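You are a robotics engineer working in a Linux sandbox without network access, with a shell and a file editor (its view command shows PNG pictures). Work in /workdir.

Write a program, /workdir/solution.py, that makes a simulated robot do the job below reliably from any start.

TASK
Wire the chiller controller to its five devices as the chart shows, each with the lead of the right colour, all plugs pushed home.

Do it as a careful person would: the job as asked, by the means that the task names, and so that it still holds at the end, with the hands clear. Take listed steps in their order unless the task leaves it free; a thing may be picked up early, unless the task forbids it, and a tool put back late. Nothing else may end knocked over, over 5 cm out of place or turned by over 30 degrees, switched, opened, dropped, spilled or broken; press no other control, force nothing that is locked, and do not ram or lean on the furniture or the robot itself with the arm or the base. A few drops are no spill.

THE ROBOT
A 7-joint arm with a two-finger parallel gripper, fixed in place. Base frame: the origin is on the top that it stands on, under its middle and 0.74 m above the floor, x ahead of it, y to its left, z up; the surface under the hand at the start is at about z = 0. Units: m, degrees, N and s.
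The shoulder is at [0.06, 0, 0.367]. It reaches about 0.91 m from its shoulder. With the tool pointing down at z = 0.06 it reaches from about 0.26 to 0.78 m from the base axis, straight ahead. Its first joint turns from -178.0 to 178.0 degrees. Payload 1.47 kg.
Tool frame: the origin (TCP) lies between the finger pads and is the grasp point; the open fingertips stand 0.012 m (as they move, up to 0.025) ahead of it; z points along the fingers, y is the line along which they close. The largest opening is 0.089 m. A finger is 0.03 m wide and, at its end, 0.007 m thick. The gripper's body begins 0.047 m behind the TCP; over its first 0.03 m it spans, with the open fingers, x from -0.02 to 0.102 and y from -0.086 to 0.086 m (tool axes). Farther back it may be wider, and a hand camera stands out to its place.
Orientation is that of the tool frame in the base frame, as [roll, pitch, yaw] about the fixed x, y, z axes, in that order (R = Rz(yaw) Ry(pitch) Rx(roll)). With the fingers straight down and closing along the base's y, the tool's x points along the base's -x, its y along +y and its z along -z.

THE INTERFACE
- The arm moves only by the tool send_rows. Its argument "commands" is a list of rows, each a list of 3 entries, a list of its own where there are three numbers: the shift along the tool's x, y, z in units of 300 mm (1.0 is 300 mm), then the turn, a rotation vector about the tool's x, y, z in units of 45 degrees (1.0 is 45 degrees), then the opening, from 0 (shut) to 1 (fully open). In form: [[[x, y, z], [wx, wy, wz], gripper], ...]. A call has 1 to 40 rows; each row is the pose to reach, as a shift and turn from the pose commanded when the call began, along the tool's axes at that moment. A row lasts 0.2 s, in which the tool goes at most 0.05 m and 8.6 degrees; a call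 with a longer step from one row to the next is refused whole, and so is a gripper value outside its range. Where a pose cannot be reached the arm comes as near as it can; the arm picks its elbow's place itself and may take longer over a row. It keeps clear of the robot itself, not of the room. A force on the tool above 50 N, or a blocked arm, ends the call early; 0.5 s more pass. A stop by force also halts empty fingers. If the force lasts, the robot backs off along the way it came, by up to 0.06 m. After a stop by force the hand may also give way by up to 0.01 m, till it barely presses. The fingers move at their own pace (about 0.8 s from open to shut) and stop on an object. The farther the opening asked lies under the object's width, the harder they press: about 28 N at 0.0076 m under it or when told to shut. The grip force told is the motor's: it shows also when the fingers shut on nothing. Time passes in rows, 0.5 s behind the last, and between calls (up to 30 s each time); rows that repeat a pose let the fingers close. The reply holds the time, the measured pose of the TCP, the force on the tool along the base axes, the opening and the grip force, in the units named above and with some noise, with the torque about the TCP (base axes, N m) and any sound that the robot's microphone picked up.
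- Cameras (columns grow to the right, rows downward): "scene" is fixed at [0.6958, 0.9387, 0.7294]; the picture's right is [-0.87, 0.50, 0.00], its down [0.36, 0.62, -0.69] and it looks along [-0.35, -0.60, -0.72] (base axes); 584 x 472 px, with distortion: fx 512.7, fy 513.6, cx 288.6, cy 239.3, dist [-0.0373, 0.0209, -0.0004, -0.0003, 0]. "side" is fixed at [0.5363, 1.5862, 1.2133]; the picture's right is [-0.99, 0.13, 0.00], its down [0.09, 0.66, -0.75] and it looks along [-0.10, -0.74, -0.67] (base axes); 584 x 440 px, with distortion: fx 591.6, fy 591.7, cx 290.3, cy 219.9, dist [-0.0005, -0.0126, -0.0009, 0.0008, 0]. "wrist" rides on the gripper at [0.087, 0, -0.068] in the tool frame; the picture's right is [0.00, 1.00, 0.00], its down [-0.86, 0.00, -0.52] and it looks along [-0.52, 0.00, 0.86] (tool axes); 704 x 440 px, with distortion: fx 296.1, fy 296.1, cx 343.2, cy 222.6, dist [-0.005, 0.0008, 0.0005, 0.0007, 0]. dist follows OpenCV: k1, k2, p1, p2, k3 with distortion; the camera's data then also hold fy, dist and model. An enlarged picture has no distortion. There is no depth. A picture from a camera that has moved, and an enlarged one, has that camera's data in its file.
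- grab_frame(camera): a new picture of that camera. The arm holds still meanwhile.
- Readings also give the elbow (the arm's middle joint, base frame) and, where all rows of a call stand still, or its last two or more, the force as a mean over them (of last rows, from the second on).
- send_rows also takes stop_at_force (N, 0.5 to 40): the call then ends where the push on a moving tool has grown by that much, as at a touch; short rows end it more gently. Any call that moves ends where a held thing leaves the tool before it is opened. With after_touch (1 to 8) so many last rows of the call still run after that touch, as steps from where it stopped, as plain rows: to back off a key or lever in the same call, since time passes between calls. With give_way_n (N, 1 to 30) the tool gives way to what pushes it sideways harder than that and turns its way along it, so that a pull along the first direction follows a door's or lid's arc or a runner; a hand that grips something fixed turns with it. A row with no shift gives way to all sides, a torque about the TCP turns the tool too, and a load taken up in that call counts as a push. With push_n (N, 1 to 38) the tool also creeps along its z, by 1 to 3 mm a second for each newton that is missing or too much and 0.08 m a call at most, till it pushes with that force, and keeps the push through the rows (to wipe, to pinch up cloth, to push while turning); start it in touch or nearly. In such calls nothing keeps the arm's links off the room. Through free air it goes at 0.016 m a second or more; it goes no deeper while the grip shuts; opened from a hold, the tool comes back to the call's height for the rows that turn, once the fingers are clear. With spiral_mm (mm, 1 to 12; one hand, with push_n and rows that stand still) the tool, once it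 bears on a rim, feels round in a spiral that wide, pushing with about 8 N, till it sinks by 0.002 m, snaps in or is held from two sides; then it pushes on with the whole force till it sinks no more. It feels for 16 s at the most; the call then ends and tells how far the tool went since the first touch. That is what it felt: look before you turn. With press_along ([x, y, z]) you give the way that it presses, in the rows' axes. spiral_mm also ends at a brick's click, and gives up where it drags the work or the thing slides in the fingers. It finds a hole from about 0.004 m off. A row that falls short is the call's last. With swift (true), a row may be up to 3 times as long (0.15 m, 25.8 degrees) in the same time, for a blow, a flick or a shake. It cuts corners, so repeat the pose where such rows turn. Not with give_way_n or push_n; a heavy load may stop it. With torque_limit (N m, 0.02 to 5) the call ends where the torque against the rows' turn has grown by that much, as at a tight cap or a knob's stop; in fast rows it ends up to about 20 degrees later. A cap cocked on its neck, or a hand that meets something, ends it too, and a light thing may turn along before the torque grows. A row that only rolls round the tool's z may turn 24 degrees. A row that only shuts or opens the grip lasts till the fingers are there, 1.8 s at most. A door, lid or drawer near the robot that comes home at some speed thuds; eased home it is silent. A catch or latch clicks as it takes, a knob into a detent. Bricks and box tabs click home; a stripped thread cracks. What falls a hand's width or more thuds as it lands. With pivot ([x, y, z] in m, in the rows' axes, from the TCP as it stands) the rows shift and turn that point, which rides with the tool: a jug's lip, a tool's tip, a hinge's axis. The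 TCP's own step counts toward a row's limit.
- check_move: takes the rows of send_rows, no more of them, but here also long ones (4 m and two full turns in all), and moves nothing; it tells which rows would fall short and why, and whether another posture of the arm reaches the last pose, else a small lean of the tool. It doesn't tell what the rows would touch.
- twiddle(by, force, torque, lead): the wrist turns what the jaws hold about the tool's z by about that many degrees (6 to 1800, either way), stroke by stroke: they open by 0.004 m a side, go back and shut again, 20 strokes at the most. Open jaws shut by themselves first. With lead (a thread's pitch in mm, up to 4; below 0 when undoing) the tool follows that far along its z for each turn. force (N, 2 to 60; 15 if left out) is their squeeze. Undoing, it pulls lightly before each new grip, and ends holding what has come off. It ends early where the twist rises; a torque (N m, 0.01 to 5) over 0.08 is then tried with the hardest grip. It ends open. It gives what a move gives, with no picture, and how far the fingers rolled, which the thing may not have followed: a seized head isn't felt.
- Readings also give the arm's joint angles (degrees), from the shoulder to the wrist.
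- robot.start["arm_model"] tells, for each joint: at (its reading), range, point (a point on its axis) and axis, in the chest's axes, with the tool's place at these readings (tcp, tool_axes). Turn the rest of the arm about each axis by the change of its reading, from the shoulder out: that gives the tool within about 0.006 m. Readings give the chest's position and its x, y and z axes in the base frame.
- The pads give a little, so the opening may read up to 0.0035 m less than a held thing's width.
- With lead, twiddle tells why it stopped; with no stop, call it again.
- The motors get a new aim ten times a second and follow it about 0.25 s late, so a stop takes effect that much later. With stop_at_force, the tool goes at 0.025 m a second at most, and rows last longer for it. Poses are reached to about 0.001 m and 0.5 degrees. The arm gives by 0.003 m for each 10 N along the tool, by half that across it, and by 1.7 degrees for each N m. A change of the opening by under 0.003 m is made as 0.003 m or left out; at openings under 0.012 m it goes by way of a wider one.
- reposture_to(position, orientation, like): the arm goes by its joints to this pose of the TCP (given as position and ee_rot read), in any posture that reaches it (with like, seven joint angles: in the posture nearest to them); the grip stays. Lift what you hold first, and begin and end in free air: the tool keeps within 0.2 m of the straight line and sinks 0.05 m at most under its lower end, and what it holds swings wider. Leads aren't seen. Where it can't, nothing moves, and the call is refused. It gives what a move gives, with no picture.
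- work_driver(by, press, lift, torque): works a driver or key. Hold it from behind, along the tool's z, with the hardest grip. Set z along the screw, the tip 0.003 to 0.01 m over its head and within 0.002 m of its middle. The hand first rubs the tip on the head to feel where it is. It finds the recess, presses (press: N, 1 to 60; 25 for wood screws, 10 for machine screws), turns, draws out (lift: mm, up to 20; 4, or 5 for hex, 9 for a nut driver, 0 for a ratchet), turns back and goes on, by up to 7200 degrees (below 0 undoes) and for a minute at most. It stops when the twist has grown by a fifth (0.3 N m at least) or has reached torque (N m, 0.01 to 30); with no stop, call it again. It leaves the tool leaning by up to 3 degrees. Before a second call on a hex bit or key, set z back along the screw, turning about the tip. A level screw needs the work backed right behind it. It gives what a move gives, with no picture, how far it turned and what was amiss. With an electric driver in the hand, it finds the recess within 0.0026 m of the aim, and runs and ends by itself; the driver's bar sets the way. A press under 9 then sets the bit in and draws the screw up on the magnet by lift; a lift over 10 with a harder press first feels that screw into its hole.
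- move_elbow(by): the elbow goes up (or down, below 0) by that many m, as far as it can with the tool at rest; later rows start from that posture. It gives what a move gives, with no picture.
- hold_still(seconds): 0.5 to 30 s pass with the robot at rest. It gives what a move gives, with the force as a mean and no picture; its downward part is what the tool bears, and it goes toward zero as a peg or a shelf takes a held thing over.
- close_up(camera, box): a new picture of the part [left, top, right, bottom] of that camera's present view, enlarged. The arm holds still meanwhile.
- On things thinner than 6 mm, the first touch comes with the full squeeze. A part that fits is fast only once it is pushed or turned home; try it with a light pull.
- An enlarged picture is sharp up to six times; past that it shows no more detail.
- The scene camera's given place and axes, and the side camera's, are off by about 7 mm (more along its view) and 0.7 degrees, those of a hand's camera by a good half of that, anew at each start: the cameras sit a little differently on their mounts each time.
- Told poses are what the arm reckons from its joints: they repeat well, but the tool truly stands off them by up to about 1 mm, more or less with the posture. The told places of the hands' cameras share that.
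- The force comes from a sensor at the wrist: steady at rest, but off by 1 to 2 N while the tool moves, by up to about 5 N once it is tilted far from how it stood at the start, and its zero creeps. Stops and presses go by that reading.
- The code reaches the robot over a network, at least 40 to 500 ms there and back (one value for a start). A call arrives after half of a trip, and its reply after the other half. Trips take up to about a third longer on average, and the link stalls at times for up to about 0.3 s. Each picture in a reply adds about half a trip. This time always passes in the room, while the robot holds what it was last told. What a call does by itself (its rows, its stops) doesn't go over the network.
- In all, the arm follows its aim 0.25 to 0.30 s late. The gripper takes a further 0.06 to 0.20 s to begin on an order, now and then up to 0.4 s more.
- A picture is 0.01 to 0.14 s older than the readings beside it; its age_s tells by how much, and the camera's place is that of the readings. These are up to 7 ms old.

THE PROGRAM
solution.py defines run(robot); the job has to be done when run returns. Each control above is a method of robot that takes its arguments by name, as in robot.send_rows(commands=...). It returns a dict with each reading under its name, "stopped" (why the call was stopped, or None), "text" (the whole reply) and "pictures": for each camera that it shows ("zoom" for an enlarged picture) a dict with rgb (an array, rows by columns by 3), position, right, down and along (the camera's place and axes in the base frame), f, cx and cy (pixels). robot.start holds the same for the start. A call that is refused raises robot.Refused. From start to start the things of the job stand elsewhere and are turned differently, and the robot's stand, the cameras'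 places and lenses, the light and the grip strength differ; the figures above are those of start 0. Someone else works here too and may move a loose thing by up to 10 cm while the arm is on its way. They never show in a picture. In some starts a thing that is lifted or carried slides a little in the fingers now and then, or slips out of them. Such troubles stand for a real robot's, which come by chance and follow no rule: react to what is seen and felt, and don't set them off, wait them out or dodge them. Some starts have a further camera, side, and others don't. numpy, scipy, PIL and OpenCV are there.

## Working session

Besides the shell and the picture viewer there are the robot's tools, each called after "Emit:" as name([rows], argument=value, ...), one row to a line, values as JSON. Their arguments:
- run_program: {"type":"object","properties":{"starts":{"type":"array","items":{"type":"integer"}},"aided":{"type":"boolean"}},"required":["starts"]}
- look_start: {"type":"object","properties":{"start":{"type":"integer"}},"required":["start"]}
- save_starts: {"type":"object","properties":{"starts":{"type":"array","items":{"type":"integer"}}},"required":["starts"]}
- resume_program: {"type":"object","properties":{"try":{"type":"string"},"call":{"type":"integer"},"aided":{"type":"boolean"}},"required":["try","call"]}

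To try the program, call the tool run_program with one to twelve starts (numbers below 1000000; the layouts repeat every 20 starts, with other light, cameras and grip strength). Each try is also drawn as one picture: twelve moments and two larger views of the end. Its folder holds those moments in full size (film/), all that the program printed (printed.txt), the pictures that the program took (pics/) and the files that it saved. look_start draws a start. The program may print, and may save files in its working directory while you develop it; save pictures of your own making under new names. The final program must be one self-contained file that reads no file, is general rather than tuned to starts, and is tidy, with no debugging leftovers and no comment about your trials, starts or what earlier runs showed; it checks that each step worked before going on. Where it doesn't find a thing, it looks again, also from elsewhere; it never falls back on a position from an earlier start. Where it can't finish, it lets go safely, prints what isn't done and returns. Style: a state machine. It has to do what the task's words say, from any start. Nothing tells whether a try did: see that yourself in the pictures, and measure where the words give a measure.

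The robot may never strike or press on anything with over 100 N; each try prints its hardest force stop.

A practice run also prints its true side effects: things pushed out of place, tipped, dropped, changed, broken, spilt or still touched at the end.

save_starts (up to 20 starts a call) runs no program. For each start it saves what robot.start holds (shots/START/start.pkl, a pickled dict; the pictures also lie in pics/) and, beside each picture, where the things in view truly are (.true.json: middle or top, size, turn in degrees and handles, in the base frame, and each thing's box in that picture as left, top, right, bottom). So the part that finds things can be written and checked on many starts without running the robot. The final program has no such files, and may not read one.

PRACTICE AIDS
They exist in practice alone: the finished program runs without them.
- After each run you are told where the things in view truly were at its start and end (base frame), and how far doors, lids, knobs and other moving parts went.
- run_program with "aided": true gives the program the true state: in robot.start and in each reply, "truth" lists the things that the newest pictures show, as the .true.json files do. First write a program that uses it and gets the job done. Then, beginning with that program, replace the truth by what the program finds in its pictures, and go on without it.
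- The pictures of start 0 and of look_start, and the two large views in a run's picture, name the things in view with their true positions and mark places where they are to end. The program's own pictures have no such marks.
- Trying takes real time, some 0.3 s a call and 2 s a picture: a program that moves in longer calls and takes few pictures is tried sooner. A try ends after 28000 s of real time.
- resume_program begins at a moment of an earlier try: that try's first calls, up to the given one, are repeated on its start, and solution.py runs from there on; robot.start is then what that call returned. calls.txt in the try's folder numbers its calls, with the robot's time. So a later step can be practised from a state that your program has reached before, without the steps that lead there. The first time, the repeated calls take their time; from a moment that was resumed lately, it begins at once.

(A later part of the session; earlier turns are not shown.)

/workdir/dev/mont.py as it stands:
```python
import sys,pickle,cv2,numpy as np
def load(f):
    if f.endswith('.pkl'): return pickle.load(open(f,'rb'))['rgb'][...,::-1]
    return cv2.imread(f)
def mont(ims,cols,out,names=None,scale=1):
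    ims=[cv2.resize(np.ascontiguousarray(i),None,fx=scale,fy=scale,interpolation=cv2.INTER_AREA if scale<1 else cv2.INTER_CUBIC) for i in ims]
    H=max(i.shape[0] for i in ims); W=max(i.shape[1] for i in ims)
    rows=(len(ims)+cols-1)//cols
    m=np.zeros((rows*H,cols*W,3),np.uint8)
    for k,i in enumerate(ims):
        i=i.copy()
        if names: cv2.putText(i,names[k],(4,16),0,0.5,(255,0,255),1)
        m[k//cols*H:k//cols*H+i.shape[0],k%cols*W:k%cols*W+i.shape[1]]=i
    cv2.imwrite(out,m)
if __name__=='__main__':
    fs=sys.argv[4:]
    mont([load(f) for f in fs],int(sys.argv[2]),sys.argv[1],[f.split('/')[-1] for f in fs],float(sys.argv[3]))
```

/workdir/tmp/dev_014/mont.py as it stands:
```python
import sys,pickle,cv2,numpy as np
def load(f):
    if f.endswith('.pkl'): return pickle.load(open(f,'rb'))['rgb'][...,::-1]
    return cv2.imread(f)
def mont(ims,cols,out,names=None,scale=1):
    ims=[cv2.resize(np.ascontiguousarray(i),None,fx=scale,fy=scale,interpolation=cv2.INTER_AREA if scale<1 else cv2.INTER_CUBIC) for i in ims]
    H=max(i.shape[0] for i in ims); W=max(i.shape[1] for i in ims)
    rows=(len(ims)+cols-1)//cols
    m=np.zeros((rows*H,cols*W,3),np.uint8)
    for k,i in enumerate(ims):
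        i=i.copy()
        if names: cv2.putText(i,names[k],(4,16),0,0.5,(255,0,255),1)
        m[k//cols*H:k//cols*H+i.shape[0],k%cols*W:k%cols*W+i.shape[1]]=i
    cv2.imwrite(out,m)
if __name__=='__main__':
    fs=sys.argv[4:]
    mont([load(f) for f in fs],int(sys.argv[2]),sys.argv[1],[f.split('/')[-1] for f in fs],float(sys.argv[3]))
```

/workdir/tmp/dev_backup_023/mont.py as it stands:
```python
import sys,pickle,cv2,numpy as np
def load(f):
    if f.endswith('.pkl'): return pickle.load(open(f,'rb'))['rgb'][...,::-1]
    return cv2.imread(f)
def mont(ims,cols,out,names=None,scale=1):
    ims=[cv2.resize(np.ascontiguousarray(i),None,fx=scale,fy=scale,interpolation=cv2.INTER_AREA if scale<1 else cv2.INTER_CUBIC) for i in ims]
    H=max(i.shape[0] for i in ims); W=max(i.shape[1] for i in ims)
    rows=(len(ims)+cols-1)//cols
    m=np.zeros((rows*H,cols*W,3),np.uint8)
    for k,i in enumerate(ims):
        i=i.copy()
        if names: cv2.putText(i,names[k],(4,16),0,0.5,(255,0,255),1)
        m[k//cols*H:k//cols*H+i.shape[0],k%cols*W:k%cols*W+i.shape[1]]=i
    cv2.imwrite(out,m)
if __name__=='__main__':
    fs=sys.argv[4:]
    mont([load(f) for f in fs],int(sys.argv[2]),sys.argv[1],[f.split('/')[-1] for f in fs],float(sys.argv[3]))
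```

Emit:
run_program(starts=[66,29,46,113])

```text
start 66: the program ran to its end; ended at 779 s after 423 calls; force stops 0; side effects: none; picture: runs/033_start66/film.png
truly, at the start (base frame, m): red lead middle [0.356, -0.517, 0.003]; red plug middle [0.201, -0.361, 0.007], turned 45.0 degrees; red plug middle [0.511, -0.673, 0.007], turned 45.0 degrees; blue lead middle [0.26, -0.598, 0.003]; blue plug middle [0.085, -0.465, 0.007], turned -128.0 degrees; blue plug middle [0.435, -0.731, 0.007], turned 53.0 degrees; black lead middle [0.287, -0.379, 0.003]; black plug middle [0.125, -0.23, 0.007], turned 47.0 degrees; black plug middle [0.447, -0.53, 0.007], turned -133.0 degrees; green lead middle [0.168, -0.434, 0.004]; green plug middle [0.024, -0.269, 0.007], turned 41.0 degrees; green plug middle [0.314, -0.598, 0.007], turned -129.0 degrees; yellow lead middle [0.223, -0.486, 0.003]; yellow plug middle [0.09, -0.311, 0.007], turned -139.0 degrees; yellow plug middle [0.36, -0.657, 0.007], turned 46.0 degrees; wiring chart middle [0.528, -0.167, 0.133], turned -47.0 degrees
truly, at the end (base frame, m): red lead middle [0.159, -0.356, 0.018]; red plug middle [0.307, -0.357, 0.04], turned -32.0 degrees; red plug middle [0.155, -0.205, 0.04], turned 158.0 degrees; blue lead middle [0.226, -0.43, 0.022]; blue plug middle [0.364, -0.414, 0.04], turned -47.0 degrees; blue plug middle [0.242, -0.292, 0.04], turned 131.0 degrees; black lead middle [0.331, -0.532, 0.019]; black plug middle [0.475, -0.526, 0.04], turned -32.0 degrees; black plug middle [0.336, -0.386, 0.04], turned 138.0 degrees; green lead middle [0.378, -0.568, 0.02]; green plug middle [0.528, -0.578, 0.039], turned 113.0 degrees; green plug middle [0.42, -0.47, 0.04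], turned 134.0 degrees; yellow lead middle [0.427, -0.607, 0.036]; yellow plug middle [0.392, -0.442, 0.04], turned 137.0 degrees; yellow plug middle [0.588, -0.639, 0.04], turned 134.0 degrees
tug: the cord is not between the fingers
lay_out: reposture_to was refused: it found no way there; nothing moved
All five leads are wired and pushed home.

start 29: the program ran to its end; ended at 708 s after 371 calls; force stops 0; side effects: none; picture: runs/033_start29/film.png
truly, at the start (base frame, m): red lead middle [0.426, 0.224, 0.003]; red plug middle [0.581, 0.38, 0.007], turned -45.0 degrees; red plug middle [0.271, 0.069, 0.007], turned -44.0 degrees; blue lead middle [0.327, 0.273, 0.003]; blue plug middle [0.473, 0.438, 0.007], turned 138.0 degrees; blue plug middle [0.183, 0.107, 0.007], turned -41.0 degrees; black lead middle [0.523, 0.288, 0.003]; black plug middle [0.661, 0.459, 0.007], turned -39.0 degrees; black plug middle [0.383, 0.118, 0.007], turned 141.0 degrees; green lead middle [0.499, 0.395, 0.005]; green plug middle [0.664, 0.539, 0.007], turned -50.0 degrees; green plug middle [0.339, 0.244, 0.007], turned 138.0 degrees; yellow lead middle [0.426, 0.314, 0.004]; yellow plug middle [0.56, 0.486, 0.007], turned -29.0 degrees; yellow plug middle [0.27, 0.16, 0.007], turned 134.0 degrees; wiring chart middle [0.815, 0.133, 0.133], turned -138.0 degrees
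truly, at the end (base frame, m): red lead middle [0.6, 0.444, 0.018]; red plug middle [0.749, 0.446, 0.04], turned 44.0 degrees; red plug middle [0.597, 0.294, 0.04], turned 47.0 degrees; blue lead middle [0.525, 0.377, 0.02]; blue plug middle [0.662, 0.359, 0.04], turned -13.0 degrees; blue plug middle [0.54, 0.237, 0.04], turned -133.0 degrees; black lead middle [0.424, 0.27, 0.017]; black plug middle [0.429, 0.126, 0.04], turned 24.0 degrees; black plug middle [0.569, 0.266, 0.04], turned -159.0 degrees; green lead middle [0.353, 0.207, 0.02]; green plug middle [0.376, 0.073, 0.04], turned 48.0 degrees; green plug middle [0.483, 0.182, 0.04], turned -9.0 degrees; yellow lead middle [0.348, 0.175, 0.022]; yellow plug middle [0.316, 0.013, 0.04], turned -139.0 degrees; yellow plug middle [0.512, 0.209, 0.04], turned 82.0 degrees
tug: the green cord is not within reach
All five leads are wired and pushed home.

start 46: the program ran to its end; ended at 982 s after 482 calls; force stops 0; side effects: none; picture: runs/033_start46/film.png
truly, at the start (base frame, m): red lead middle [0.356, -0.517, 0.003]; red plug middle [0.201, -0.361, 0.007], turned 45.0 degrees; red plug middle [0.511, -0.673, 0.007], turned 45.0 degrees; blue lead middle [0.26, -0.598, 0.003]; blue plug middle [0.085, -0.465, 0.007], turned -128.0 degrees; blue plug middle [0.435, -0.731, 0.007], turned 53.0 degrees; black lead middle [0.287, -0.379, 0.003]; black plug middle [0.125, -0.23, 0.007], turned 47.0 degrees; black plug middle [0.447, -0.53, 0.007], turned -133.0 degrees; green lead middle [0.168, -0.434, 0.004]; green plug middle [0.024, -0.269, 0.007], turned 41.0 degrees; green plug middle [0.314, -0.598, 0.007], turned -129.0 degrees; yellow lead middle [0.223, -0.486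, 0.003]; yellow plug middle [0.09, -0.311, 0.007], turned -139.0 degrees; yellow plug middle [0.36, -0.657, 0.007], turned 46.0 degrees
truly, at the end (base frame, m): red lead middle [0.158, -0.356, 0.018]; red plug middle [0.307, -0.357, 0.04], turned 2.0 degrees; red plug middle [0.155, -0.205, 0.04], turned -63.0 degrees; blue lead middle [0.227, -0.431, 0.023]; blue plug middle [0.364, -0.414, 0.04], turned -43.0 degrees; blue plug middle [0.242, -0.292, 0.039], turned 151.0 degrees; black lead middle [0.333, -0.534, 0.02]; black plug middle [0.476, -0.526, 0.04], turned -13.0 degrees; black plug middle [0.335, -0.387, 0.04], turned 136.0 degrees; green lead middle [0.4, -0.582, 0.029]; green plug middle [0.529, -0.579, 0.04], turned 126.0 degrees; green plug middle [0.42, -0.471, 0.039], turned 138.0 degrees; yellow lead middle [0.42, -0.599, 0.024]; yellow plug middle [0.392, -0.442, 0.04], turned -49.0 degrees; yellow plug middle [0.589, -0.639, 0.04], turned 170.0 degrees
tug: the cord is not between the fingers
put_back: the yellow lead is caught
put_back: the yellow lead is caught
put_back: the yellow lead is caught
put_back: the yellow lead is caught
put_back: the yellow lead is caught
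line_up: the plug has left the fingers
All five leads are wired and pushed home.

start 113: the program ran to its end; ended at 726 s after 365 calls; force stops 0; side effects: none; picture: runs/033_start113/film.png
truly, at the start (base frame, m): red lead middle [0.288, -0.421, 0.003]; red plug middle [0.451, -0.569, 0.007], turned 48.0 degrees; red plug middle [0.125, -0.273, 0.007], turned -132.0 degrees; blue lead middle [0.392, -0.328, 0.003]; blue plug middle [0.555, -0.475, 0.007], turned 47.0 degrees; blue plug middle [0.229, -0.18, 0.007], turned -132.0 degrees; black lead middle [0.359, -0.517, 0.003]; black plug middle [0.527, -0.658, 0.007], turned -131.0 degrees; black plug middle [0.193, -0.373, 0.007], turned 49.0 degrees; green lead middle [0.418, -0.461, 0.003]; green plug middle [0.56, -0.629, 0.007], turned -141.0 degrees; green plug middle [0.278, -0.292, 0.007], turned 40.0 degrees; yellow lead middle [0.323, -0.422, 0.005]; yellow plug middle [0.432, -0.611, 0.007], turned -163.0 degrees; yellow plug middle [0.178, -0.259, 0.007], turned 47.0 degrees; wiring chart middle [0.145, -0.763, 0.133], turned 139.0 degrees
truly, at the end (base frame, m): red lead middle [0.478, -0.564, 0.018]; red plug middle [0.481, -0.714, 0.04], turned -46.0 degrees; red plug middle [0.329, -0.562, 0.04], turned 136.0 degrees; blue lead middle [0.413, -0.49, 0.02]; blue plug middle [0.394, -0.627, 0.04], turned 180.0 degrees; blue plug middle [0.273, -0.505, 0.04], turned 139.0 degrees; black lead middle [0.309, -0.392, 0.017]; black plug middle [0.161, -0.394, 0.04], turned 152.0 degrees; black plug middle [0.301, -0.534, 0.04], turned 134.0 degrees; green lead middle [0.243, -0.319, 0.02]; green plug middle [0.108, -0.34, 0.041], turned -34.0 degrees; green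 plug middle [0.216, -0.449, 0.04], turned 138.0 degrees; yellow lead middle [0.211, -0.313, 0.022]; yellow plug middle [0.048, -0.281, 0.04], turned 136.0 degrees; yellow plug middle [0.244, -0.477, 0.04], turned 133.0 degrees
All five leads are wired and pushed home.
```

```bash
cd /workdir; cp tmp/sol_final_a.py solution.py; cat > dev/ps.py <<'E'
import sys,re,glob
for f in sys.argv[1:]:
    out=[];cur=''
    for l in open(f+'/log.txt'):
        if l.startswith('STATE inspect') : cur+='' 
        if l.startswith('socket '): out.append(cur); cur='  '+l.split()[1]+': '
        elif l.startswith('touch') and 'SNAP' in l: cur+='12S '
        elif l.startswith('push '): cur+=l.split()[1]+('S ' if 'SNAP' in l else ' ')
        elif l.startswith('again'): cur+='| again '
        elif l.startswith('seated'): cur+='('+l.split()[2]+') '
        elif l.startswith('TROUBLE'): cur+='!'+l[8:50].strip()+'! '
    out.append(cur); print(f,*out,sep='\n')
E
for s in 66 29 46; do python dev/ps.py $(ls -d runs/02[0-3]_start$s | tail -1) $(ls -d runs/*_start$s | tail -1); done; python dev/ps.py $(ls -d runs/*_start113 | tail -1)
```

```text
runs/023_start66

  TEMP: 17 22 27 32 (-18.2) | again 17 22 27 32 37 (-17.9) | again 17 22 27S (-15.5) 
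  2: 17 22 27 32 (-18.2) | again 17 22S (-14.0) 
  1: 17S (-14.3) 
  PUMP: 17 22S (-14.3) 
  VALVE: 17 22S (-14.0) 
  5: 12S (-14.3) 
  3: 17 22S (-14.3) 
  FLOW: 17S (-13.7) !the yellow lead is caught! 
  FAN: 17 22 27 32 (-17.0) | again 17S (-14.6) 
  4: 17 22S (-14.3) (-14.6) (-15.2) (-14.6) (-14.6) (-14.6) (-14.0) (-14.9) (-14.0) (-14.3) (-14.3) 
runs/033_start66

  TEMP: 17S (-14.6) 
  2: 17 22S (-12.2) 
  1: 17S (-14.3) 
  PUMP: 17S (-14.0) 
  VALVE: 17 22S (-14.0) 
  5: 17S (-14.0) 
  3: 17 22S (-14.0) 
  FLOW: 17S (-13.7) !the cord is not between the fingers! !reposture_to was refused: it found no way! 
  FAN: 17 22 27S (-14.0) 
  4: 17 22S (-14.3) (-14.0) (-14.3) (-14.6) (-13.1) (-14.3) (-14.0) (-14.6) (-13.1) (-14.9) (-14.3) 
runs/022_start29

  2: 12S (-15.5) 
  TEMP: 12S (-14.6) 
  PUMP: 17 22 27 32 (-21.8) | again 17 22 27 32 37 (-18.5) | again 17 22 27 32 37 (-13.7) 
  1: 17 22S (-14.6) 
  FLOW: 17 22S (-14.3) 
  3: 17 22S (-14.0) 
  4: 17S (-14.0) 
  FAN: 17S (-13.7) !the green lead is caught! 
  5: 17 22S (-14.0) 
  VALVE: 17 22 27S (-14.3) (-15.5) (-14.3) (-14.6) (-13.1) (-14.3) (-14.6) (-14.3) (-13.7) (-14.0) (-14.3) 
runs/033_start29

  2: 12S (-14.6) 
  TEMP: 12S (-14.6) 
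  PUMP: 17 22S (-14.3) 
  1: 17 22 27S (-14.3) 
  4: 17S (-14.6) 
  FAN: 17S (-13.7) 
  FLOW: 17S (-14.3) 
  3: 17 22S (-14.0) !the green cord is not within reach! 
  5: 17 22S (-14.6) 
  VALVE: 17 22S (-14.0) (-14.3) (-14.6) (-14.3) (-13.4) (-14.3) (-14.6) (-14.9) (-13.4) (-14.0) (-14.0) 
runs/022_start46

  TEMP: 17 22 27 32 (-18.2) | again 17 22S (-14.6) 
  2: 17S (-14.9) 
  1: 17S (-14.3) 
  PUMP: 12S (-14.6) 
  FAN: 17S (-14.0) !the yellow lead is caught! !the yellow lead is caught! !the fingers did not close on the plug alon! 
  4: 17S (-14.3) !the green lead is caught! !the green lead is caught! 
  3: 12S (-14.3) 
  FLOW: 17 22 27S (-14.6) !the green lead is caught! !the green lead is caught! !the green lead is caught! 
  VALVE: 17 22S (-14.3) 
  5: 17S (-14.0) (-15.5) (-14.9) (-15.5) (-14.3) (-14.9) (-14.9) (-14.0) (-13.7) (-14.3) (-14.6) 
runs/033_start46

  TEMP: 17 22 27S (-14.9) 
  2: 17S (-14.9) 
  1: 17S (-14.3) 
  PUMP: 12S (-14.6) 
  VALVE: 17 22S (-14.3) 
  5: 17S (-14.3) 
  3: 12S (-14.6) 
  FLOW: 17 22 27S (-14.6) !the cord is not between the fingers! !the yellow lead is caught! 
  FAN: 17S (-14.0) !the yellow lead is caught! !the yellow lead is caught! !the yellow lead is caught! !the yellow lead is caught! !the plug has left the fingers! 
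  4: 17S (-14.3) (-14.9) (-15.2) (-14.6) (-15.5) (-14.6) (-14.3) (-15.5) (-13.7) (-14.6) (-14.6) 
runs/033_start113

  2: 17S (-14.9) 
  TEMP: 17 22 27S (-14.9) 
  4: 17S (-14.6) 
  FAN: 17 22S (-14.3) 
  PUMP: 17 22S (-14.6) 
  1: 17 22S (-14.0) 
  5: 17 22 27S (-14.0) 
  VALVE: 17 22S (-14.3) 
  FLOW: 17 22S (-14.3) 
  3: 12S (-14.6) (-14.9) (-14.9) (-14.6) (-15.2) (-14.3) (-14.6) (-14.6) (-13.7) (-14.0) (-14.9) 
```

```bash
cd /workdir; R=runs/033_start46; awk '/^seated FLOW/&&!f{f=1} /^STATE inspect/{exit} f' $R/log.txt | grep -v "close_up\|^ease\|^push\|push_n" | sed -E "s/J\[[^]]*\]//; s/; the commanded.*//; s/the force on the tool changed by as much as was asked/force/" | grep -v "^  #[0-9]* send [0-9]*  t" | cut -c1-150 | head -170
```

```text
seated FLOW -14.6 s0.87
STATE survey
  #265 repo 0  t566.1 p[   0.6 -100.5  360.1] F[-0.4  0.3 -0.4] w24.4/0.0  
   yellow [ 0.1708 -0.1786] h1 s1.01 lean 0 roll -6 clutter 0.05 pinned 1.00 cost 8.80
   yellow [-0.2701 -0.1376] h168 s0.80 lean 0 roll 0 clutter 1.52 pinned 1.00 cost 10.77
  #268 repo 0  t568.6 p[-120.  -100.1  360. ] F[-0.4  0.3 -0.3] w24.4/0.0  
   yellow [ 0.1726 -0.1783] h1 s1.02 lean 0 roll -6 clutter 0.07 pinned 1.00 cost 8.80
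   yellow [-0.2693 -0.1385] h170 s0.82 lean 0 roll 0 clutter 1.48 pinned 0.90 cost 10.16
  #271 repo 0  t572.1 p[ 120.9 -100.1  360.2] F[-0.4  0.4 -0.3] w24.4/0.1  
   yellow [ 0.1712 -0.1787] h1 s1.01 lean 0 roll -6 clutter 0.04 pinned 1.00 cost 8.78
   yellow [-0.2711 -0.1376] h169 s0.78 lean 0 roll 0 clutter 1.68 pinned 1.00 cost 11.00
saved k041_bench
STATE tug
tug yellow at [-162. -157.] to [ 130. -235.] h-19 swing 0 way 0.12 lean 0 0
  #274 repo 0  t575.8 p[-165.5 -155.8  109.9] F[0.1 0.1 0. ] w24.4/0.1  
  #276 send 13 {'stop_at_force': 3} t580.3 p[-165.2 -154.9   33.8] F[0.1 1.3 1.3] w24.4/0.5  ['stopped in row 11: force
gap 8.8 w 0.0
TROUBLE the cord is not between the fingers
STATE recover
STATE survey
  #280 repo 0  t587.9 p[  0.8 -99.9 360.4] F[ 0.   0.  -0.3] w24.0/0.0  
   yellow [ 0.1697 -0.1777] h1 s1.02 lean 0 roll 0 clutter 0.12 pinned 1.00 cost 8.74
   yellow [-0.2712 -0.139 ] h163 s0.79 lean 0 roll 0 clutter 1.46 pinned 0.90 cost 10.22
saved k042_bench
STATE pick
  #283 repo 0  t591.5 p[ 165.9 -177.8  110.3] F[ 0.   0.  -0.3] w24.0/0.1  
saved k043_pick
pick yellow at [ 167. -176.] h3 moved [-3.  1.] s 0.92 0.92 0.43
lean 0 0 1
  #286 send 13 {'stop_at_force': 3} t596.9 p[ 163.6 -177.    25.7] F[-0.4  0.6  1.2] w24.0/0.1  ['stopped in row 13: force
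gap 0.7 w 14.0
  #289 send 16 {'stop_at_force': 4} t609.7 p[ 162.5 -176.2  109.6] F[-0.1  0.5 -0.3] w14.0/26.5  
STATE lay_out
landing [  35. -126.]
  #290 send 18 {'stop_at_force': 4} t613.0 p[ 163.4 -174.5  149.4] F[-0.7  3.3 -2.2] w14.0/26.8  ['stopped in row 6: force
STATE put_back
  #291 repo 0  t614.3 p[ 163.2 -176.7  109.4] F[ 0.3  0.1 -0.1] w14.0/26.9  
  #292 send 19 {'stop_at_force': 5} t618.9 p[ 164.3 -178.    27.7] F[-0.4 -0.4  2.9] w14.0/27.2  
TROUBLE the yellow lead is caught
STATE recover
STATE survey
  #296 repo 0  t625.9 p[   0.4 -100.3  360.1] F[ 0.1  0.3 -0.6] w24.0/0.0  
   yellow [ 0.1781 -0.1623] h9 s1.00 lean 0 roll -6 clutter 0.90 pinned 1.00 cost 9.56
   yellow [-0.2584 -0.1425] h165 s0.89 lean 0 roll 0 clutter 1.26 pinned 1.00 cost 10.15
saved k044_bench
STATE pick
  #299 repo 0  t629.4 p[ 172.9 -152.1  111.6] F[0.2 0.4 0. ] w24.0/0.1  
saved k045_pick
pick yellow at [ 175. -162.] h10 moved [-3.  0.] s 0.90 0.90 0.47
lean 0 0 1
  #302 send 13 {'stop_at_force': 3} t634.8 p[ 171.6 -163.1   29.8] F[0.6 0.  1.3] w24.0/0.2  ['stopped in row 11: force
gap 4.8 w 14.0
  #305 send 15 {'stop_at_force': 4} t641.4 p[ 171.1 -162.4  109.4] F[ 0.1  0.  -0.2] w14.0/26.5  
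STATE lay_out
landing [  35. -126.]
  #306 send 18 {'stop_at_force': 4} t647.8 p[ 172.8 -160.9  231.7] F[ 0.2  0.1 -0.3] w14.0/27.2  ['out of reach, approached as far as the arm can: row
  #307 repo 0  t650.6 p[ 175.6 -162.3  269.7] F[ 0.1  0.2 -0.3] w14.0/27.0  
  #308 send 13 {'stop_at_force': 5} t659.7 p[ 175.6 -140.2  470.1] F[ 0.2  0.1 -0.7] w14.0/27.0  
  #310 hold 0 {'seconds': 2.5} t666.8 p[ 10.2 -46.5 470. ] F[ 0.3 -0.3 -0.3] w14.0/26.8  
STATE line_up
  #313 repo 0  t675.5 p[ 229.5 -129.5  121.7] F[-0.   0.1 -0.4] w14.0/27.0  
saved k046_before
hold -4.0 20.4 0 -> -3.7 22.0 2.6 s0.91
STATE insert
saved k047_socket
socket FAN [-0.5  0. ]
touch -22.0 -18.9 bias [ 0.2403  0.1416 -0.67  ] 
STATE push_home
STATE check_socket
saved k048_seated
seated FAN -14.0 s0.88
STATE survey
  #328 repo 0  t702.8 p[   0.1 -100.   360.4] F[-0.6  0.2 -0.1] w23.6/0.1  
   yellow [ 0.0029 -0.1445] h138 s1.00 lean 0 roll 0 clutter 0.44 pinned 0.00 cost -7.56
saved k049_bench
STATE pick
  #331 repo 0  t706.1 p[   6.2 -147.4  109.5] F[ 0.1 -0.1  0.1] w23.6/0.1  
saved k050_pick
pick yellow at [   2. -143.] h140 moved [-1.  1.] s 0.91 0.91 0.42
lean 0 0 1
  #334 send 13 {'stop_at_force': 3} t711.6 p[   5.3 -146.3   25.7] F[-0.2  0.4  1.1] w23.6/0.0  ['stopped in row 13: force
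gap 0.7 w 14.8
  #337 send 16 {'stop_at_force': 4} t722.8 p[   3.  -142.8  104.3] F[-0.3  2.1 -1.5] w14.8/26.9  ['stopped in row 16: force
STATE put_back
  #338 send 17 {'stop_at_force': 5} t727.0 p[   4.9 -146.4   29.3] F[ 0.4 -0.6  1.1] w14.8/26.7  ['stopped in row 17: force
TROUBLE the yellow lead is caught
STATE recover
STATE survey
  #342 repo 0  t734.1 p[  0.5 -99.8 360.6] F[-0.1  0.2 -0.7] w24.4/0.1  
   yellow [ 0.0018 -0.1437] h141 s1.02 lean 0 roll 0 clutter 0.21 pinned 0.00 cost -5.34
saved k051_bench
STATE pick
  #345 repo 0  t737.5 p[   4.8 -146.1  109.5] F[-0.   0.3  0.1] w24.4/0.1  
saved k052_pick
pick yellow at [   0. -143.] h144 moved [-1.  1.] s 0.92 0.91 0.43
lean 0 0 1
  #348 send 13 {'stop_at_force': 3} t743.0 p[   4.5 -144.9   25.7] F[-0.4  0.6  0.8] w24.4/0.0  ['stopped in row 13: force
gap 0.7 w 14.0
  #351 send 16 {'stop_at_force': 4} t754.0 p[   3.2 -142.2  101. ] F[-0.6  2.2 -1.5] w14.0/27.4  ['stopped in row 16: force
STATE put_back
  #352 send 17 {'stop_at_force': 5} t758.3 p[   4.  -146.    27.8] F[-0.   0.1  0.7] w14.0/26.7  ['stopped in row 17: force
TROUBLE the yellow lead is caught
STATE recover
STATE survey
  #356 repo 0  t765.3 p[   0.5 -100.1  360.6] F[ 0.   0.  -0.7] w23.6/0.1  
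   yellow [ 0.0013 -0.1432] h144 s1.00 lean 0 roll 0 clutter 0.27 pinned 0.00 cost -2.74
saved k053_bench
STATE pick
  #359 repo 0  t768.8 p[   4.9 -145.7  109.8] F[0.3 0.4 0.1] w23.6/0.1  
saved k054_pick
pick yellow at [   0. -142.] h145 moved [-1.  1.] s 0.93 0.93 0.41
lean 0 0 1
  #362 send 13 {'stop_at_force': 3} t774.2 p[   4.  -144.1   25.8] F[-0.2  0.4  0.5] w23.6/0.0  ['stopped in row 12: force
gap 0.8 w 14.4
  #365 send 16 {'stop_at_force': 4} t785.2 p[   2.7 -142.3  100. ] F[-0.7  3.1 -2.1] w14.4/26.6  ['stopped in row 15: force
STATE put_back
  #366 send 17 {'stop_at_force': 5} t789.5 p[   3.7 -146.2   25.9] F[0.1 0.1 0.5] w14.4/26.8  ['stopped in row 17: force
TROUBLE the yellow lead is caught
STATE recover
STATE survey
  #370 repo 0  t796.8 p[   0.1 -100.1  360.4] F[-0.1  0.4 -0.5] w24.4/0.0  
   yellow [ 0.0017 -0.1414] h142 s0.99 lean 0 roll 0 clutter 0.41 pinned 0.00 cost -0.07
saved k055_bench
STATE pick
  #373 repo 0  t800.2 p[   5.3 -143.5  109.3] F[-0.   0.3  0. ] w24.4/0.0  
saved k056_pick
pick yellow at [   0. -141.] h144 moved [-2.  1.] s 0.93 0.92 0.39
lean 0 0 1
  #376 send 13 {'stop_at_force': 3} t805.6 p[   4.2 -142.9   25.8] F[0.2 0.4 0.8] w24.4/0.2  ['stopped in row 13: force
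gap 0.8 w 14.4
  #379 send 16 {'stop_at_force': 4} t816.4 p[   2.5 -140.6   94.5] F[-0.6  2.8 -1.8] w14.4/26.8  ['stopped in row 14: force
STATE put_back
  #380 send 15 {'stop_at_force': 5} t820.2 p[   4.  -145.2   26.3] F[-0.1 -0.   0.5] w14.4/26.8  
TROUBLE the yellow lead is caught
STATE recover
STATE survey
  #384 repo 0  t827.2 p[  0.6 -99.6 360.3] F[-0.   0.4 -0.5] w24.4/0.1  
   yellow [ 0.0006 -0.1414] h143 s0.99 lean 0 roll 0 clutter 0.56 pinned 0.00 cost 2.60
  #387 repo 0  t829.8 p[-120.1 -100.7  360.1] F[ 0.1  0.1 -0.3] w24.4/0.0  
   yellow [ 0.0032 -0.1429] h142 s0.88 lean 0 roll 0 clutter 0.66 pinned 0.00 cost 3.02
  #390 repo 0  t833.1 p[ 120.8 -100.1  359.6] F[-0.3  0.3 -0.6] w24.4/0.1  
   yellow [-0.0007 -0.1413] h143 s1.02 lean 0 roll 0 clutter 0.50 pinned 0.00 cost 2.45
saved k057_bench
STATE tug
tug yellow at [ 122. -200.] to [105. -95.] h175 swing 29 way 0.31 lean 0 0
  #393 repo 0  t837.3 p[ 126.1 -200.7  109.6] F[0.1 0.1 0.2] w24.4/0.1  
  #395 send 13 {'stop_at_force': 3} t842.0 p[ 126.3 -200.2   30.1] F[0.4 0.2 1.2] w24.4/0.5  ['stopped in row 12: force
gap 5.1 w 3.2
  #397 send 14 {'stop_at_force': 6} t847.2 p[ 123.1 -185.    90.7] F[-0.2 -0.1 -0.1] w3.2/27.0  
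  #398 send 20 {'stop_at_force': 6} t852.0 p[104.9 -95.1  99.6] F[ 0.  -0.3 -0.1] w3.2/26.8  
  #399 send 16 {'stop_at_force': 4} t856.0 p[105.1 -95.7  29.3] F[-0.3  0.3  2.5] w3.2/26.8  
STATE survey
  #402 repo 0  t863.0 p[  0.4 -99.9 359.7] F[ 0.1  0.3 -0.5] w24.0/0.1  
   yellow [-0.    -0.144] h145 s0.97 lean 0 roll 0 clutter 0.17 pinned 0.00 cost 2.25
saved k058_bench
STATE pick
  #405 repo 0  t866.6 p[   3.5 -146.7  109.9] F[ 0.1  0.5 -0.2] w24.0/0.0  
saved k059_pick
pick yellow at [  -1. -142.] h146 moved [-1.  2.] s 0.93 0.92 0.43
lean 0 0 1
  #408 send 13 {'stop_at_force': 3} t872.1 p[   2.6 -144.6   25.6] F[0.7 0.  0.3] w24.0/0.1  ['stopped in row 12: force
gap 0.6 w 14.8
  #411 send 16 {'stop_at_force': 4} t883.3 p[   2.7 -144.   109.7] F[ 0.1  0.8 -1.1] w13.6/27.3  
STATE line_up
  #412 repo 0  t885.6 p[ 126.2 -133.8  121. ] F[1.6 0.4 2. ] w0.0/21.4  ['stopped: the held thing left the tool
TROUBLE the plug has left the fingers
STATE recover
STATE survey
  #415 repo 0  t890.9 p[   0.3 -100.2  359.8] F[-0.1  0.4 -0.7] w24.0/0.1  
   yellow [ 0.0156 -0.1322] h150 s1.00 lean 0 roll 0 clutter 0.10 pinned 0.00 cost -7.91
```

```bash
cd /workdir; R=runs/033_start46; python dev/mont.py tmp/m.png 3 0.62 $(ls $R/k*_bench.png)
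```

```text
(no output)
```

View /workdir/tmp/m.png

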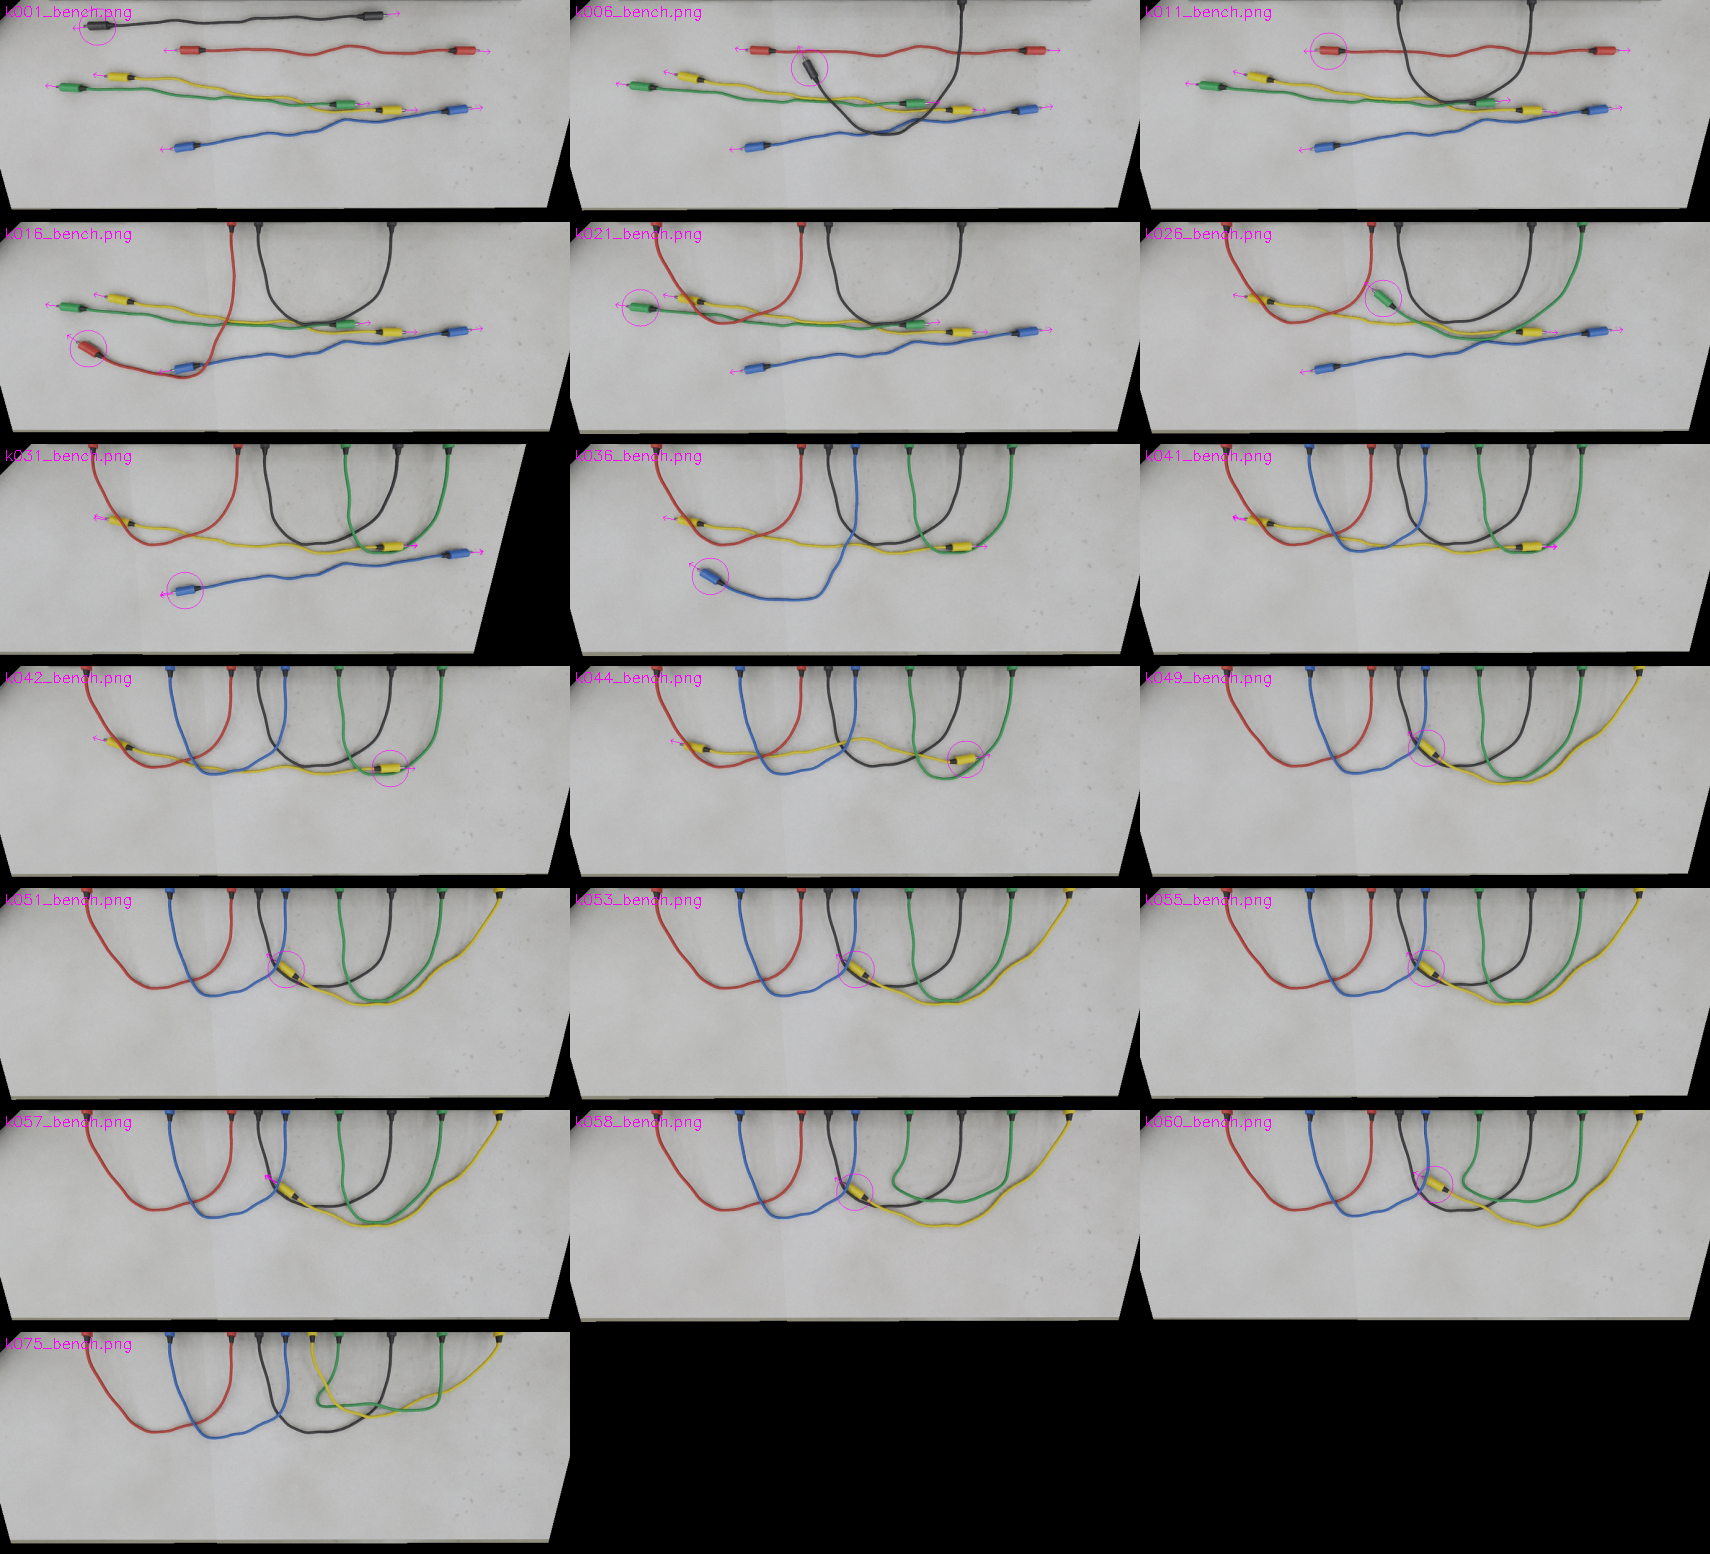

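```bash
cd /workdir; for R in runs/033_start66 $(grep -l "REFUSED" runs/02[0-3]*/log.txt | xargs -n1 dirname); do echo "== $R"; grep "^fit" $R/log.txt | sed 's/.*shoulder/shoulder/'; grep -B8 -A7 "REFUSED" $R/log.txt | grep -v "^saved\|close_up" | sed -E "s/; the commanded.*//" | cut -c1-210 | head -22; done
```

```text
== runs/033_start66
shoulder [-0.5071  0.064   0.3677]
  #283 send 13 {'stop_at_force': 3} t533.3 p[ 165.3 -176.2   25.7] F[0.1 0.4 0.6] w23.9/0.0 J[-63  82  -6  35   7  63 154] ['stopped in row 13: the force on the tool changed by as much as was asked
  #284 send 2  t534.9 p[ 165.3 -176.2   25.7] F[0.3 0.1 0. ] w13.7/28.0 J[-63  82  -6  35   7  63 154] 
gap 0.7 w 13.7
  #285 send 2  t535.9 p[ 165.1 -176.2   36.8] F[ 0.2 -0.4  0.2] w13.7/27.6 J[-62  79  -6  38   7  63 154] 
  #286 send 16 {'stop_at_force': 4} t539.7 p[ 165.2 -175.9  109.7] F[-0.4  0.6 -0.5] w13.7/27.8 J[-62  70  -7  44   8  67 153] 
STATE lay_out
landing [  35. -126.]
  #287 send 18 {'stop_at_force': 4} t546.5 p[ 166.1 -175.4  240.6] F[-0.3 -0.6 -0.3] w13.7/28.3 J[-64  72  -7  18   6  90 155] ['out of reach, approached as far as the arm can: row 15 (row 15: the arm is stretc
#288 reposture_to REFUSED it found no way there; nothing moved
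detour
#288 reposture_to REFUSED it found no way there; nothing moved
TROUBLE reposture_to was refused: it found no way there; nothing moved
STATE recover
STATE put_down
put down [-230.  -80.]
  #288 repo 0  t550.5 p[-230.   -83.6  105.4] F[ 1.1  0.2 -0.3] w13.7/27.7 J[-74   3   1 161   0  17  62] 
  #289 send 6  t552.3 p[-230.   -84.2   44.8] F[ 0.4  0.3 -0.1] w13.7/27.5 J[-73  18   0 158   0   4  62] 
  #290 send 8 {'stop_at_force': 3} t554.4 p[-229.3  -84.2   25.9] F[0.7 0.  0.3] w13.7/27.3 J[-73  23   0 157   1   0  62] ['stopped in row 7: the force on the tool changed by as much as was asked
== runs/020_start11
shoulder [ 0.5079 -0.1863  0.3675]
lean 20 0 -1
  #40 send 4  t64.3 p[-230.4  -79.    66.5] F[ 0.2 -0.4  0. ] w23.6/0.1 J[ 36  64  -1  68  10  29 158] 
  #41 send 13 {'stop_at_force': 3} t67.6 p[-243.8  -79.9   29.2] F[0.4 0.3 1.3] w23.6/0.1 J[ 37  73  -1  57  10  30 159] ['stopped in row 13: the force on the tool changed by as much as was asked
  #42 send 2  t69.4 p[-243.8  -80.    29.2] F[-0.1  0.2  0.4] w13.6/28.2 J[ 37  73  -1  57  10  30 159] 
gap 0.8 w 13.6
  #43 send 18 {'stop_at_force': 4} t73.8 p[-215.4  -78.1  108.3] F[ 0.   0.  -0.1] w13.6/27.6 J[ 37  56  -1  76  12  29 157] 
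STATE lay_out
landing [ 177. -125.]
#44 reposture_to REFUSED it found no way there; nothing moved
TROUBLE reposture_to was refused: it found no way there; nothing moved
STATE recover
STATE put_down
put down [ -40. -150.]
  #44 repo 0  t79.6 p[ -40.  -162.1  108.6] F[-0.1 -0.2 -0.1] w13.6/28.4 J[ 50  35  -1 108 -29  43 -64] 
  #45 send 5  t81.4 p[ -39.5 -161.6   48.5] F[-0.3 -0.7  0. ] w13.6/28.2 J[ 50  43  -2 106 -31  37 -60] 
  #46 send 7 {'stop_at_force': 3} t83.4 p[ -41.  -162.    33.3] F[ 0.1 -0.7  0.8] w13.6/27.2 J[ 50  45  -3 104 -32  36 -60] ['stopped in row 6: the force on the tool changed by as much as was asked
== runs/022_start31
shoulder [ 0.5068 -0.187   0.3679]
  #35 send 4  t46.3 p[-231.   -78.3   66.3] F[-0.1 -0.6  0.3] w24.0/0.0 J[ 37  64  -2  68  12  28 158] 
  #36 send 13 {'stop_at_force': 3} t49.4 p[-245.2  -79.9   29.3] F[-0.  -0.1  0.8] w24.0/0.1 J[ 38  73  -2  57  12  30 158] ['stopped in row 13: the force on the tool changed by as much as was asked
  #37 send 2  t50.8 p[-245.2  -80.1   29.3] F[-0.2 -0.8  0.7] w13.5/27.4 J[ 38  73  -2  57  12  30 158] 
gap 0.5 w 13.5
  #38 send 2  t51.8 p[-240.8  -80.1   40.6] F[-0.2 -0.5  0.3] w13.5/27.9 J[ 38  70  -2  61  12  30 158] 
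  #39 send 16 {'stop_at_force': 4} t55.5 p[-216.   -76.8  108.6] F[-0.2 -0.5  0. ] w13.5/27.7 J[ 38  56  -2  76  13  29 156] 
STATE lay_out
landing [ 177. -125.]
#40 reposture_to REFUSED it found no way there; nothing moved
detour
#40 reposture_to REFUSED it found no way there; nothing moved
TROUBLE reposture_to was refused: it found no way there; nothing moved
STATE recover
STATE put_down
put down [ -40. -150.]
  #40 repo 0  t61.0 p[ -39.9 -161.7  109.1] F[-0.1  0.4 -0.1] w13.5/28.0 J[ 50  35  -1 108 -30  42 -64] 
  #41 send 5  t62.6 p[ -39.8 -162.    47.9] F[0.1 0.6 0. ] w13.5/27.9 J[ 50  43  -2 106 -32  37 -60] 
  #42 send 7 {'stop_at_force': 3} t64.3 p[ -40.4 -161.9   33.9] F[-0.4  0.2  0.9] w13.5/28.2 J[ 50  45  -3 105 -32  35 -59] ['stopped in row 6: the force on the tool changed by as much as was asked
== runs/023_start51
shoulder [ 0.508  -0.1853  0.3676]
  #39 send 13 {'stop_at_force': 3} t57.6 p[-244.7  -80.8   29.8] F[0.2 0.1 1.1] w24.3/0.0 J[ 37  74  -1  57  11  31 159] ['stopped in row 12: the force on the tool changed by as much as was asked
  #40 send 2  t59.0 p[-244.6  -80.8   29.9] F[ 0.6 -0.6  0.6] w13.4/27.5 J[ 37  74  -1  57  11  31 159] 
gap 1.2 w 13.4
  #41 send 2  t60.1 p[-239.8  -80.2   40.8] F[0.4 0.  0.4] w13.4/27.9 J[ 37  70  -1  61  11  30 159] 
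  #42 send 16 {'stop_at_force': 4} t63.9 p[-215.7  -77.8  108.7] F[ 0.4  0.2 -0.2] w13.4/27.6 J[ 37  56  -2  76  12  29 157] 
STATE lay_out
landing [ 177. -125.]
  #43 send 18 {'stop_at_force': 4} t71.5 p[-199.5  -99.   269.4] F[0.1 0.  0.1] w13.4/27.5 J[ 41  38  -5  80  10  43 161] 
#44 reposture_to REFUSED it found no way there; nothing moved
detour
#44 reposture_to REFUSED it found no way there; nothing moved
TROUBLE reposture_to was refused: it found no way there; nothing moved
STATE recover
STATE put_down
put down [ -50. -150.]
  #44 repo 0  t77.1 p[ -49.9 -161.8  108.9] F[0.1 0.3 0.2] w13.4/27.9 J[ 50  36  -1 105 -28  43 -65] 
  #45 send 5  t78.8 p[ -50.  -161.4   48.7] F[0.3 0.1 0.2] w13.4/27.7 J[ 50  44  -2 103 -31  38 -62] 
  #46 send 8 {'stop_at_force': 3} t80.7 p[ -49.7 -162.1   33.4] F[0.8 0.  1.4] w13.4/27.6 J[ 50  47  -3 102 -31  37 -61] ['stopped in row 7: the force on the tool changed by as much as was asked
```

```bash
cd /workdir; ls; ls dev tmp | head -100; wc -l dev/p*.py solution.py; cat dev/final.py
```

```text
__pycache__
dev
pics
runs
shots
solution.py
start0
tmp
dev:
an.py
ba0.py
ba1.py
build.sh
dl.py
e1.py
e2.py
e3.py
e4.py
e5.py
e6.py
e7.py
e8.py
e9.py
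ed.py
explib.py
final.py
geo.py
hack_edge.py
harness.py
ih.py
kin.py
km.sh
land.py
lay.py
lg.sh
mont.py
p1_base.py
p2_see.py
p3_leads.py
p3b_chart.py
p4_plan.py
p5_job.py
pl.sh
ps.py
rig0.py
rigs.pkl
sm.sh
t1.py
t10.py
t11.py
t2.py
t3.py
t4.py
t5.py
t6.py
t7.py
t8.py
t9.py
top0.py
wrap.py

tmp:
chk.py
dev_014
dev_backup_023
frame0.pkl
frame1.pkl
frame10.pkl
frame11.pkl
frame12.pkl
frame13.pkl
frame14.pkl
frame15.pkl
frame16.pkl
frame17.pkl
frame18.pkl
frame19.pkl
frame2.pkl
frame3.pkl
frame4.pkl
frame5.pkl
frame6.pkl
frame7.pkl
frame8.pkl
frame9.pkl
m.png
m1.png
scenes0.png
scenes1.png
scenes2.png
scenes3.png
scenes4.png
sol_014.py
sol_017.py
sol_021.py
sol_022.py
sol_023.py
sol_final_a.py
   238 dev/p1_base.py
   156 dev/p2_see.py
   257 dev/p3_leads.py
    67 dev/p3b_chart.py
   164 dev/p4_plan.py
   567 dev/p5_job.py
    12 dev/ps.py
  1379 solution.py
  2840 total
import re
src=''.join(open(f'/workdir/dev/{n}.py').read() for n in 'p1_base p2_see p3_leads p3b_chart p4_plan p5_job'.split())
out=[]
for l in src.split('\n'):
    s=l.strip()
    if re.match(r"(log|keep|keep_hand|show_bench|SEEN\.append)\(",s) or s.startswith('else: log(') or 'FORCE_REPUSH' in s or s=='was = self.hold' or s.startswith('self.grasp = None; self.bench'):
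        continue
    out.append(l)
open('/workdir/solution.py','w').write('\n'.join(out).rstrip('\n')+'\n')
```

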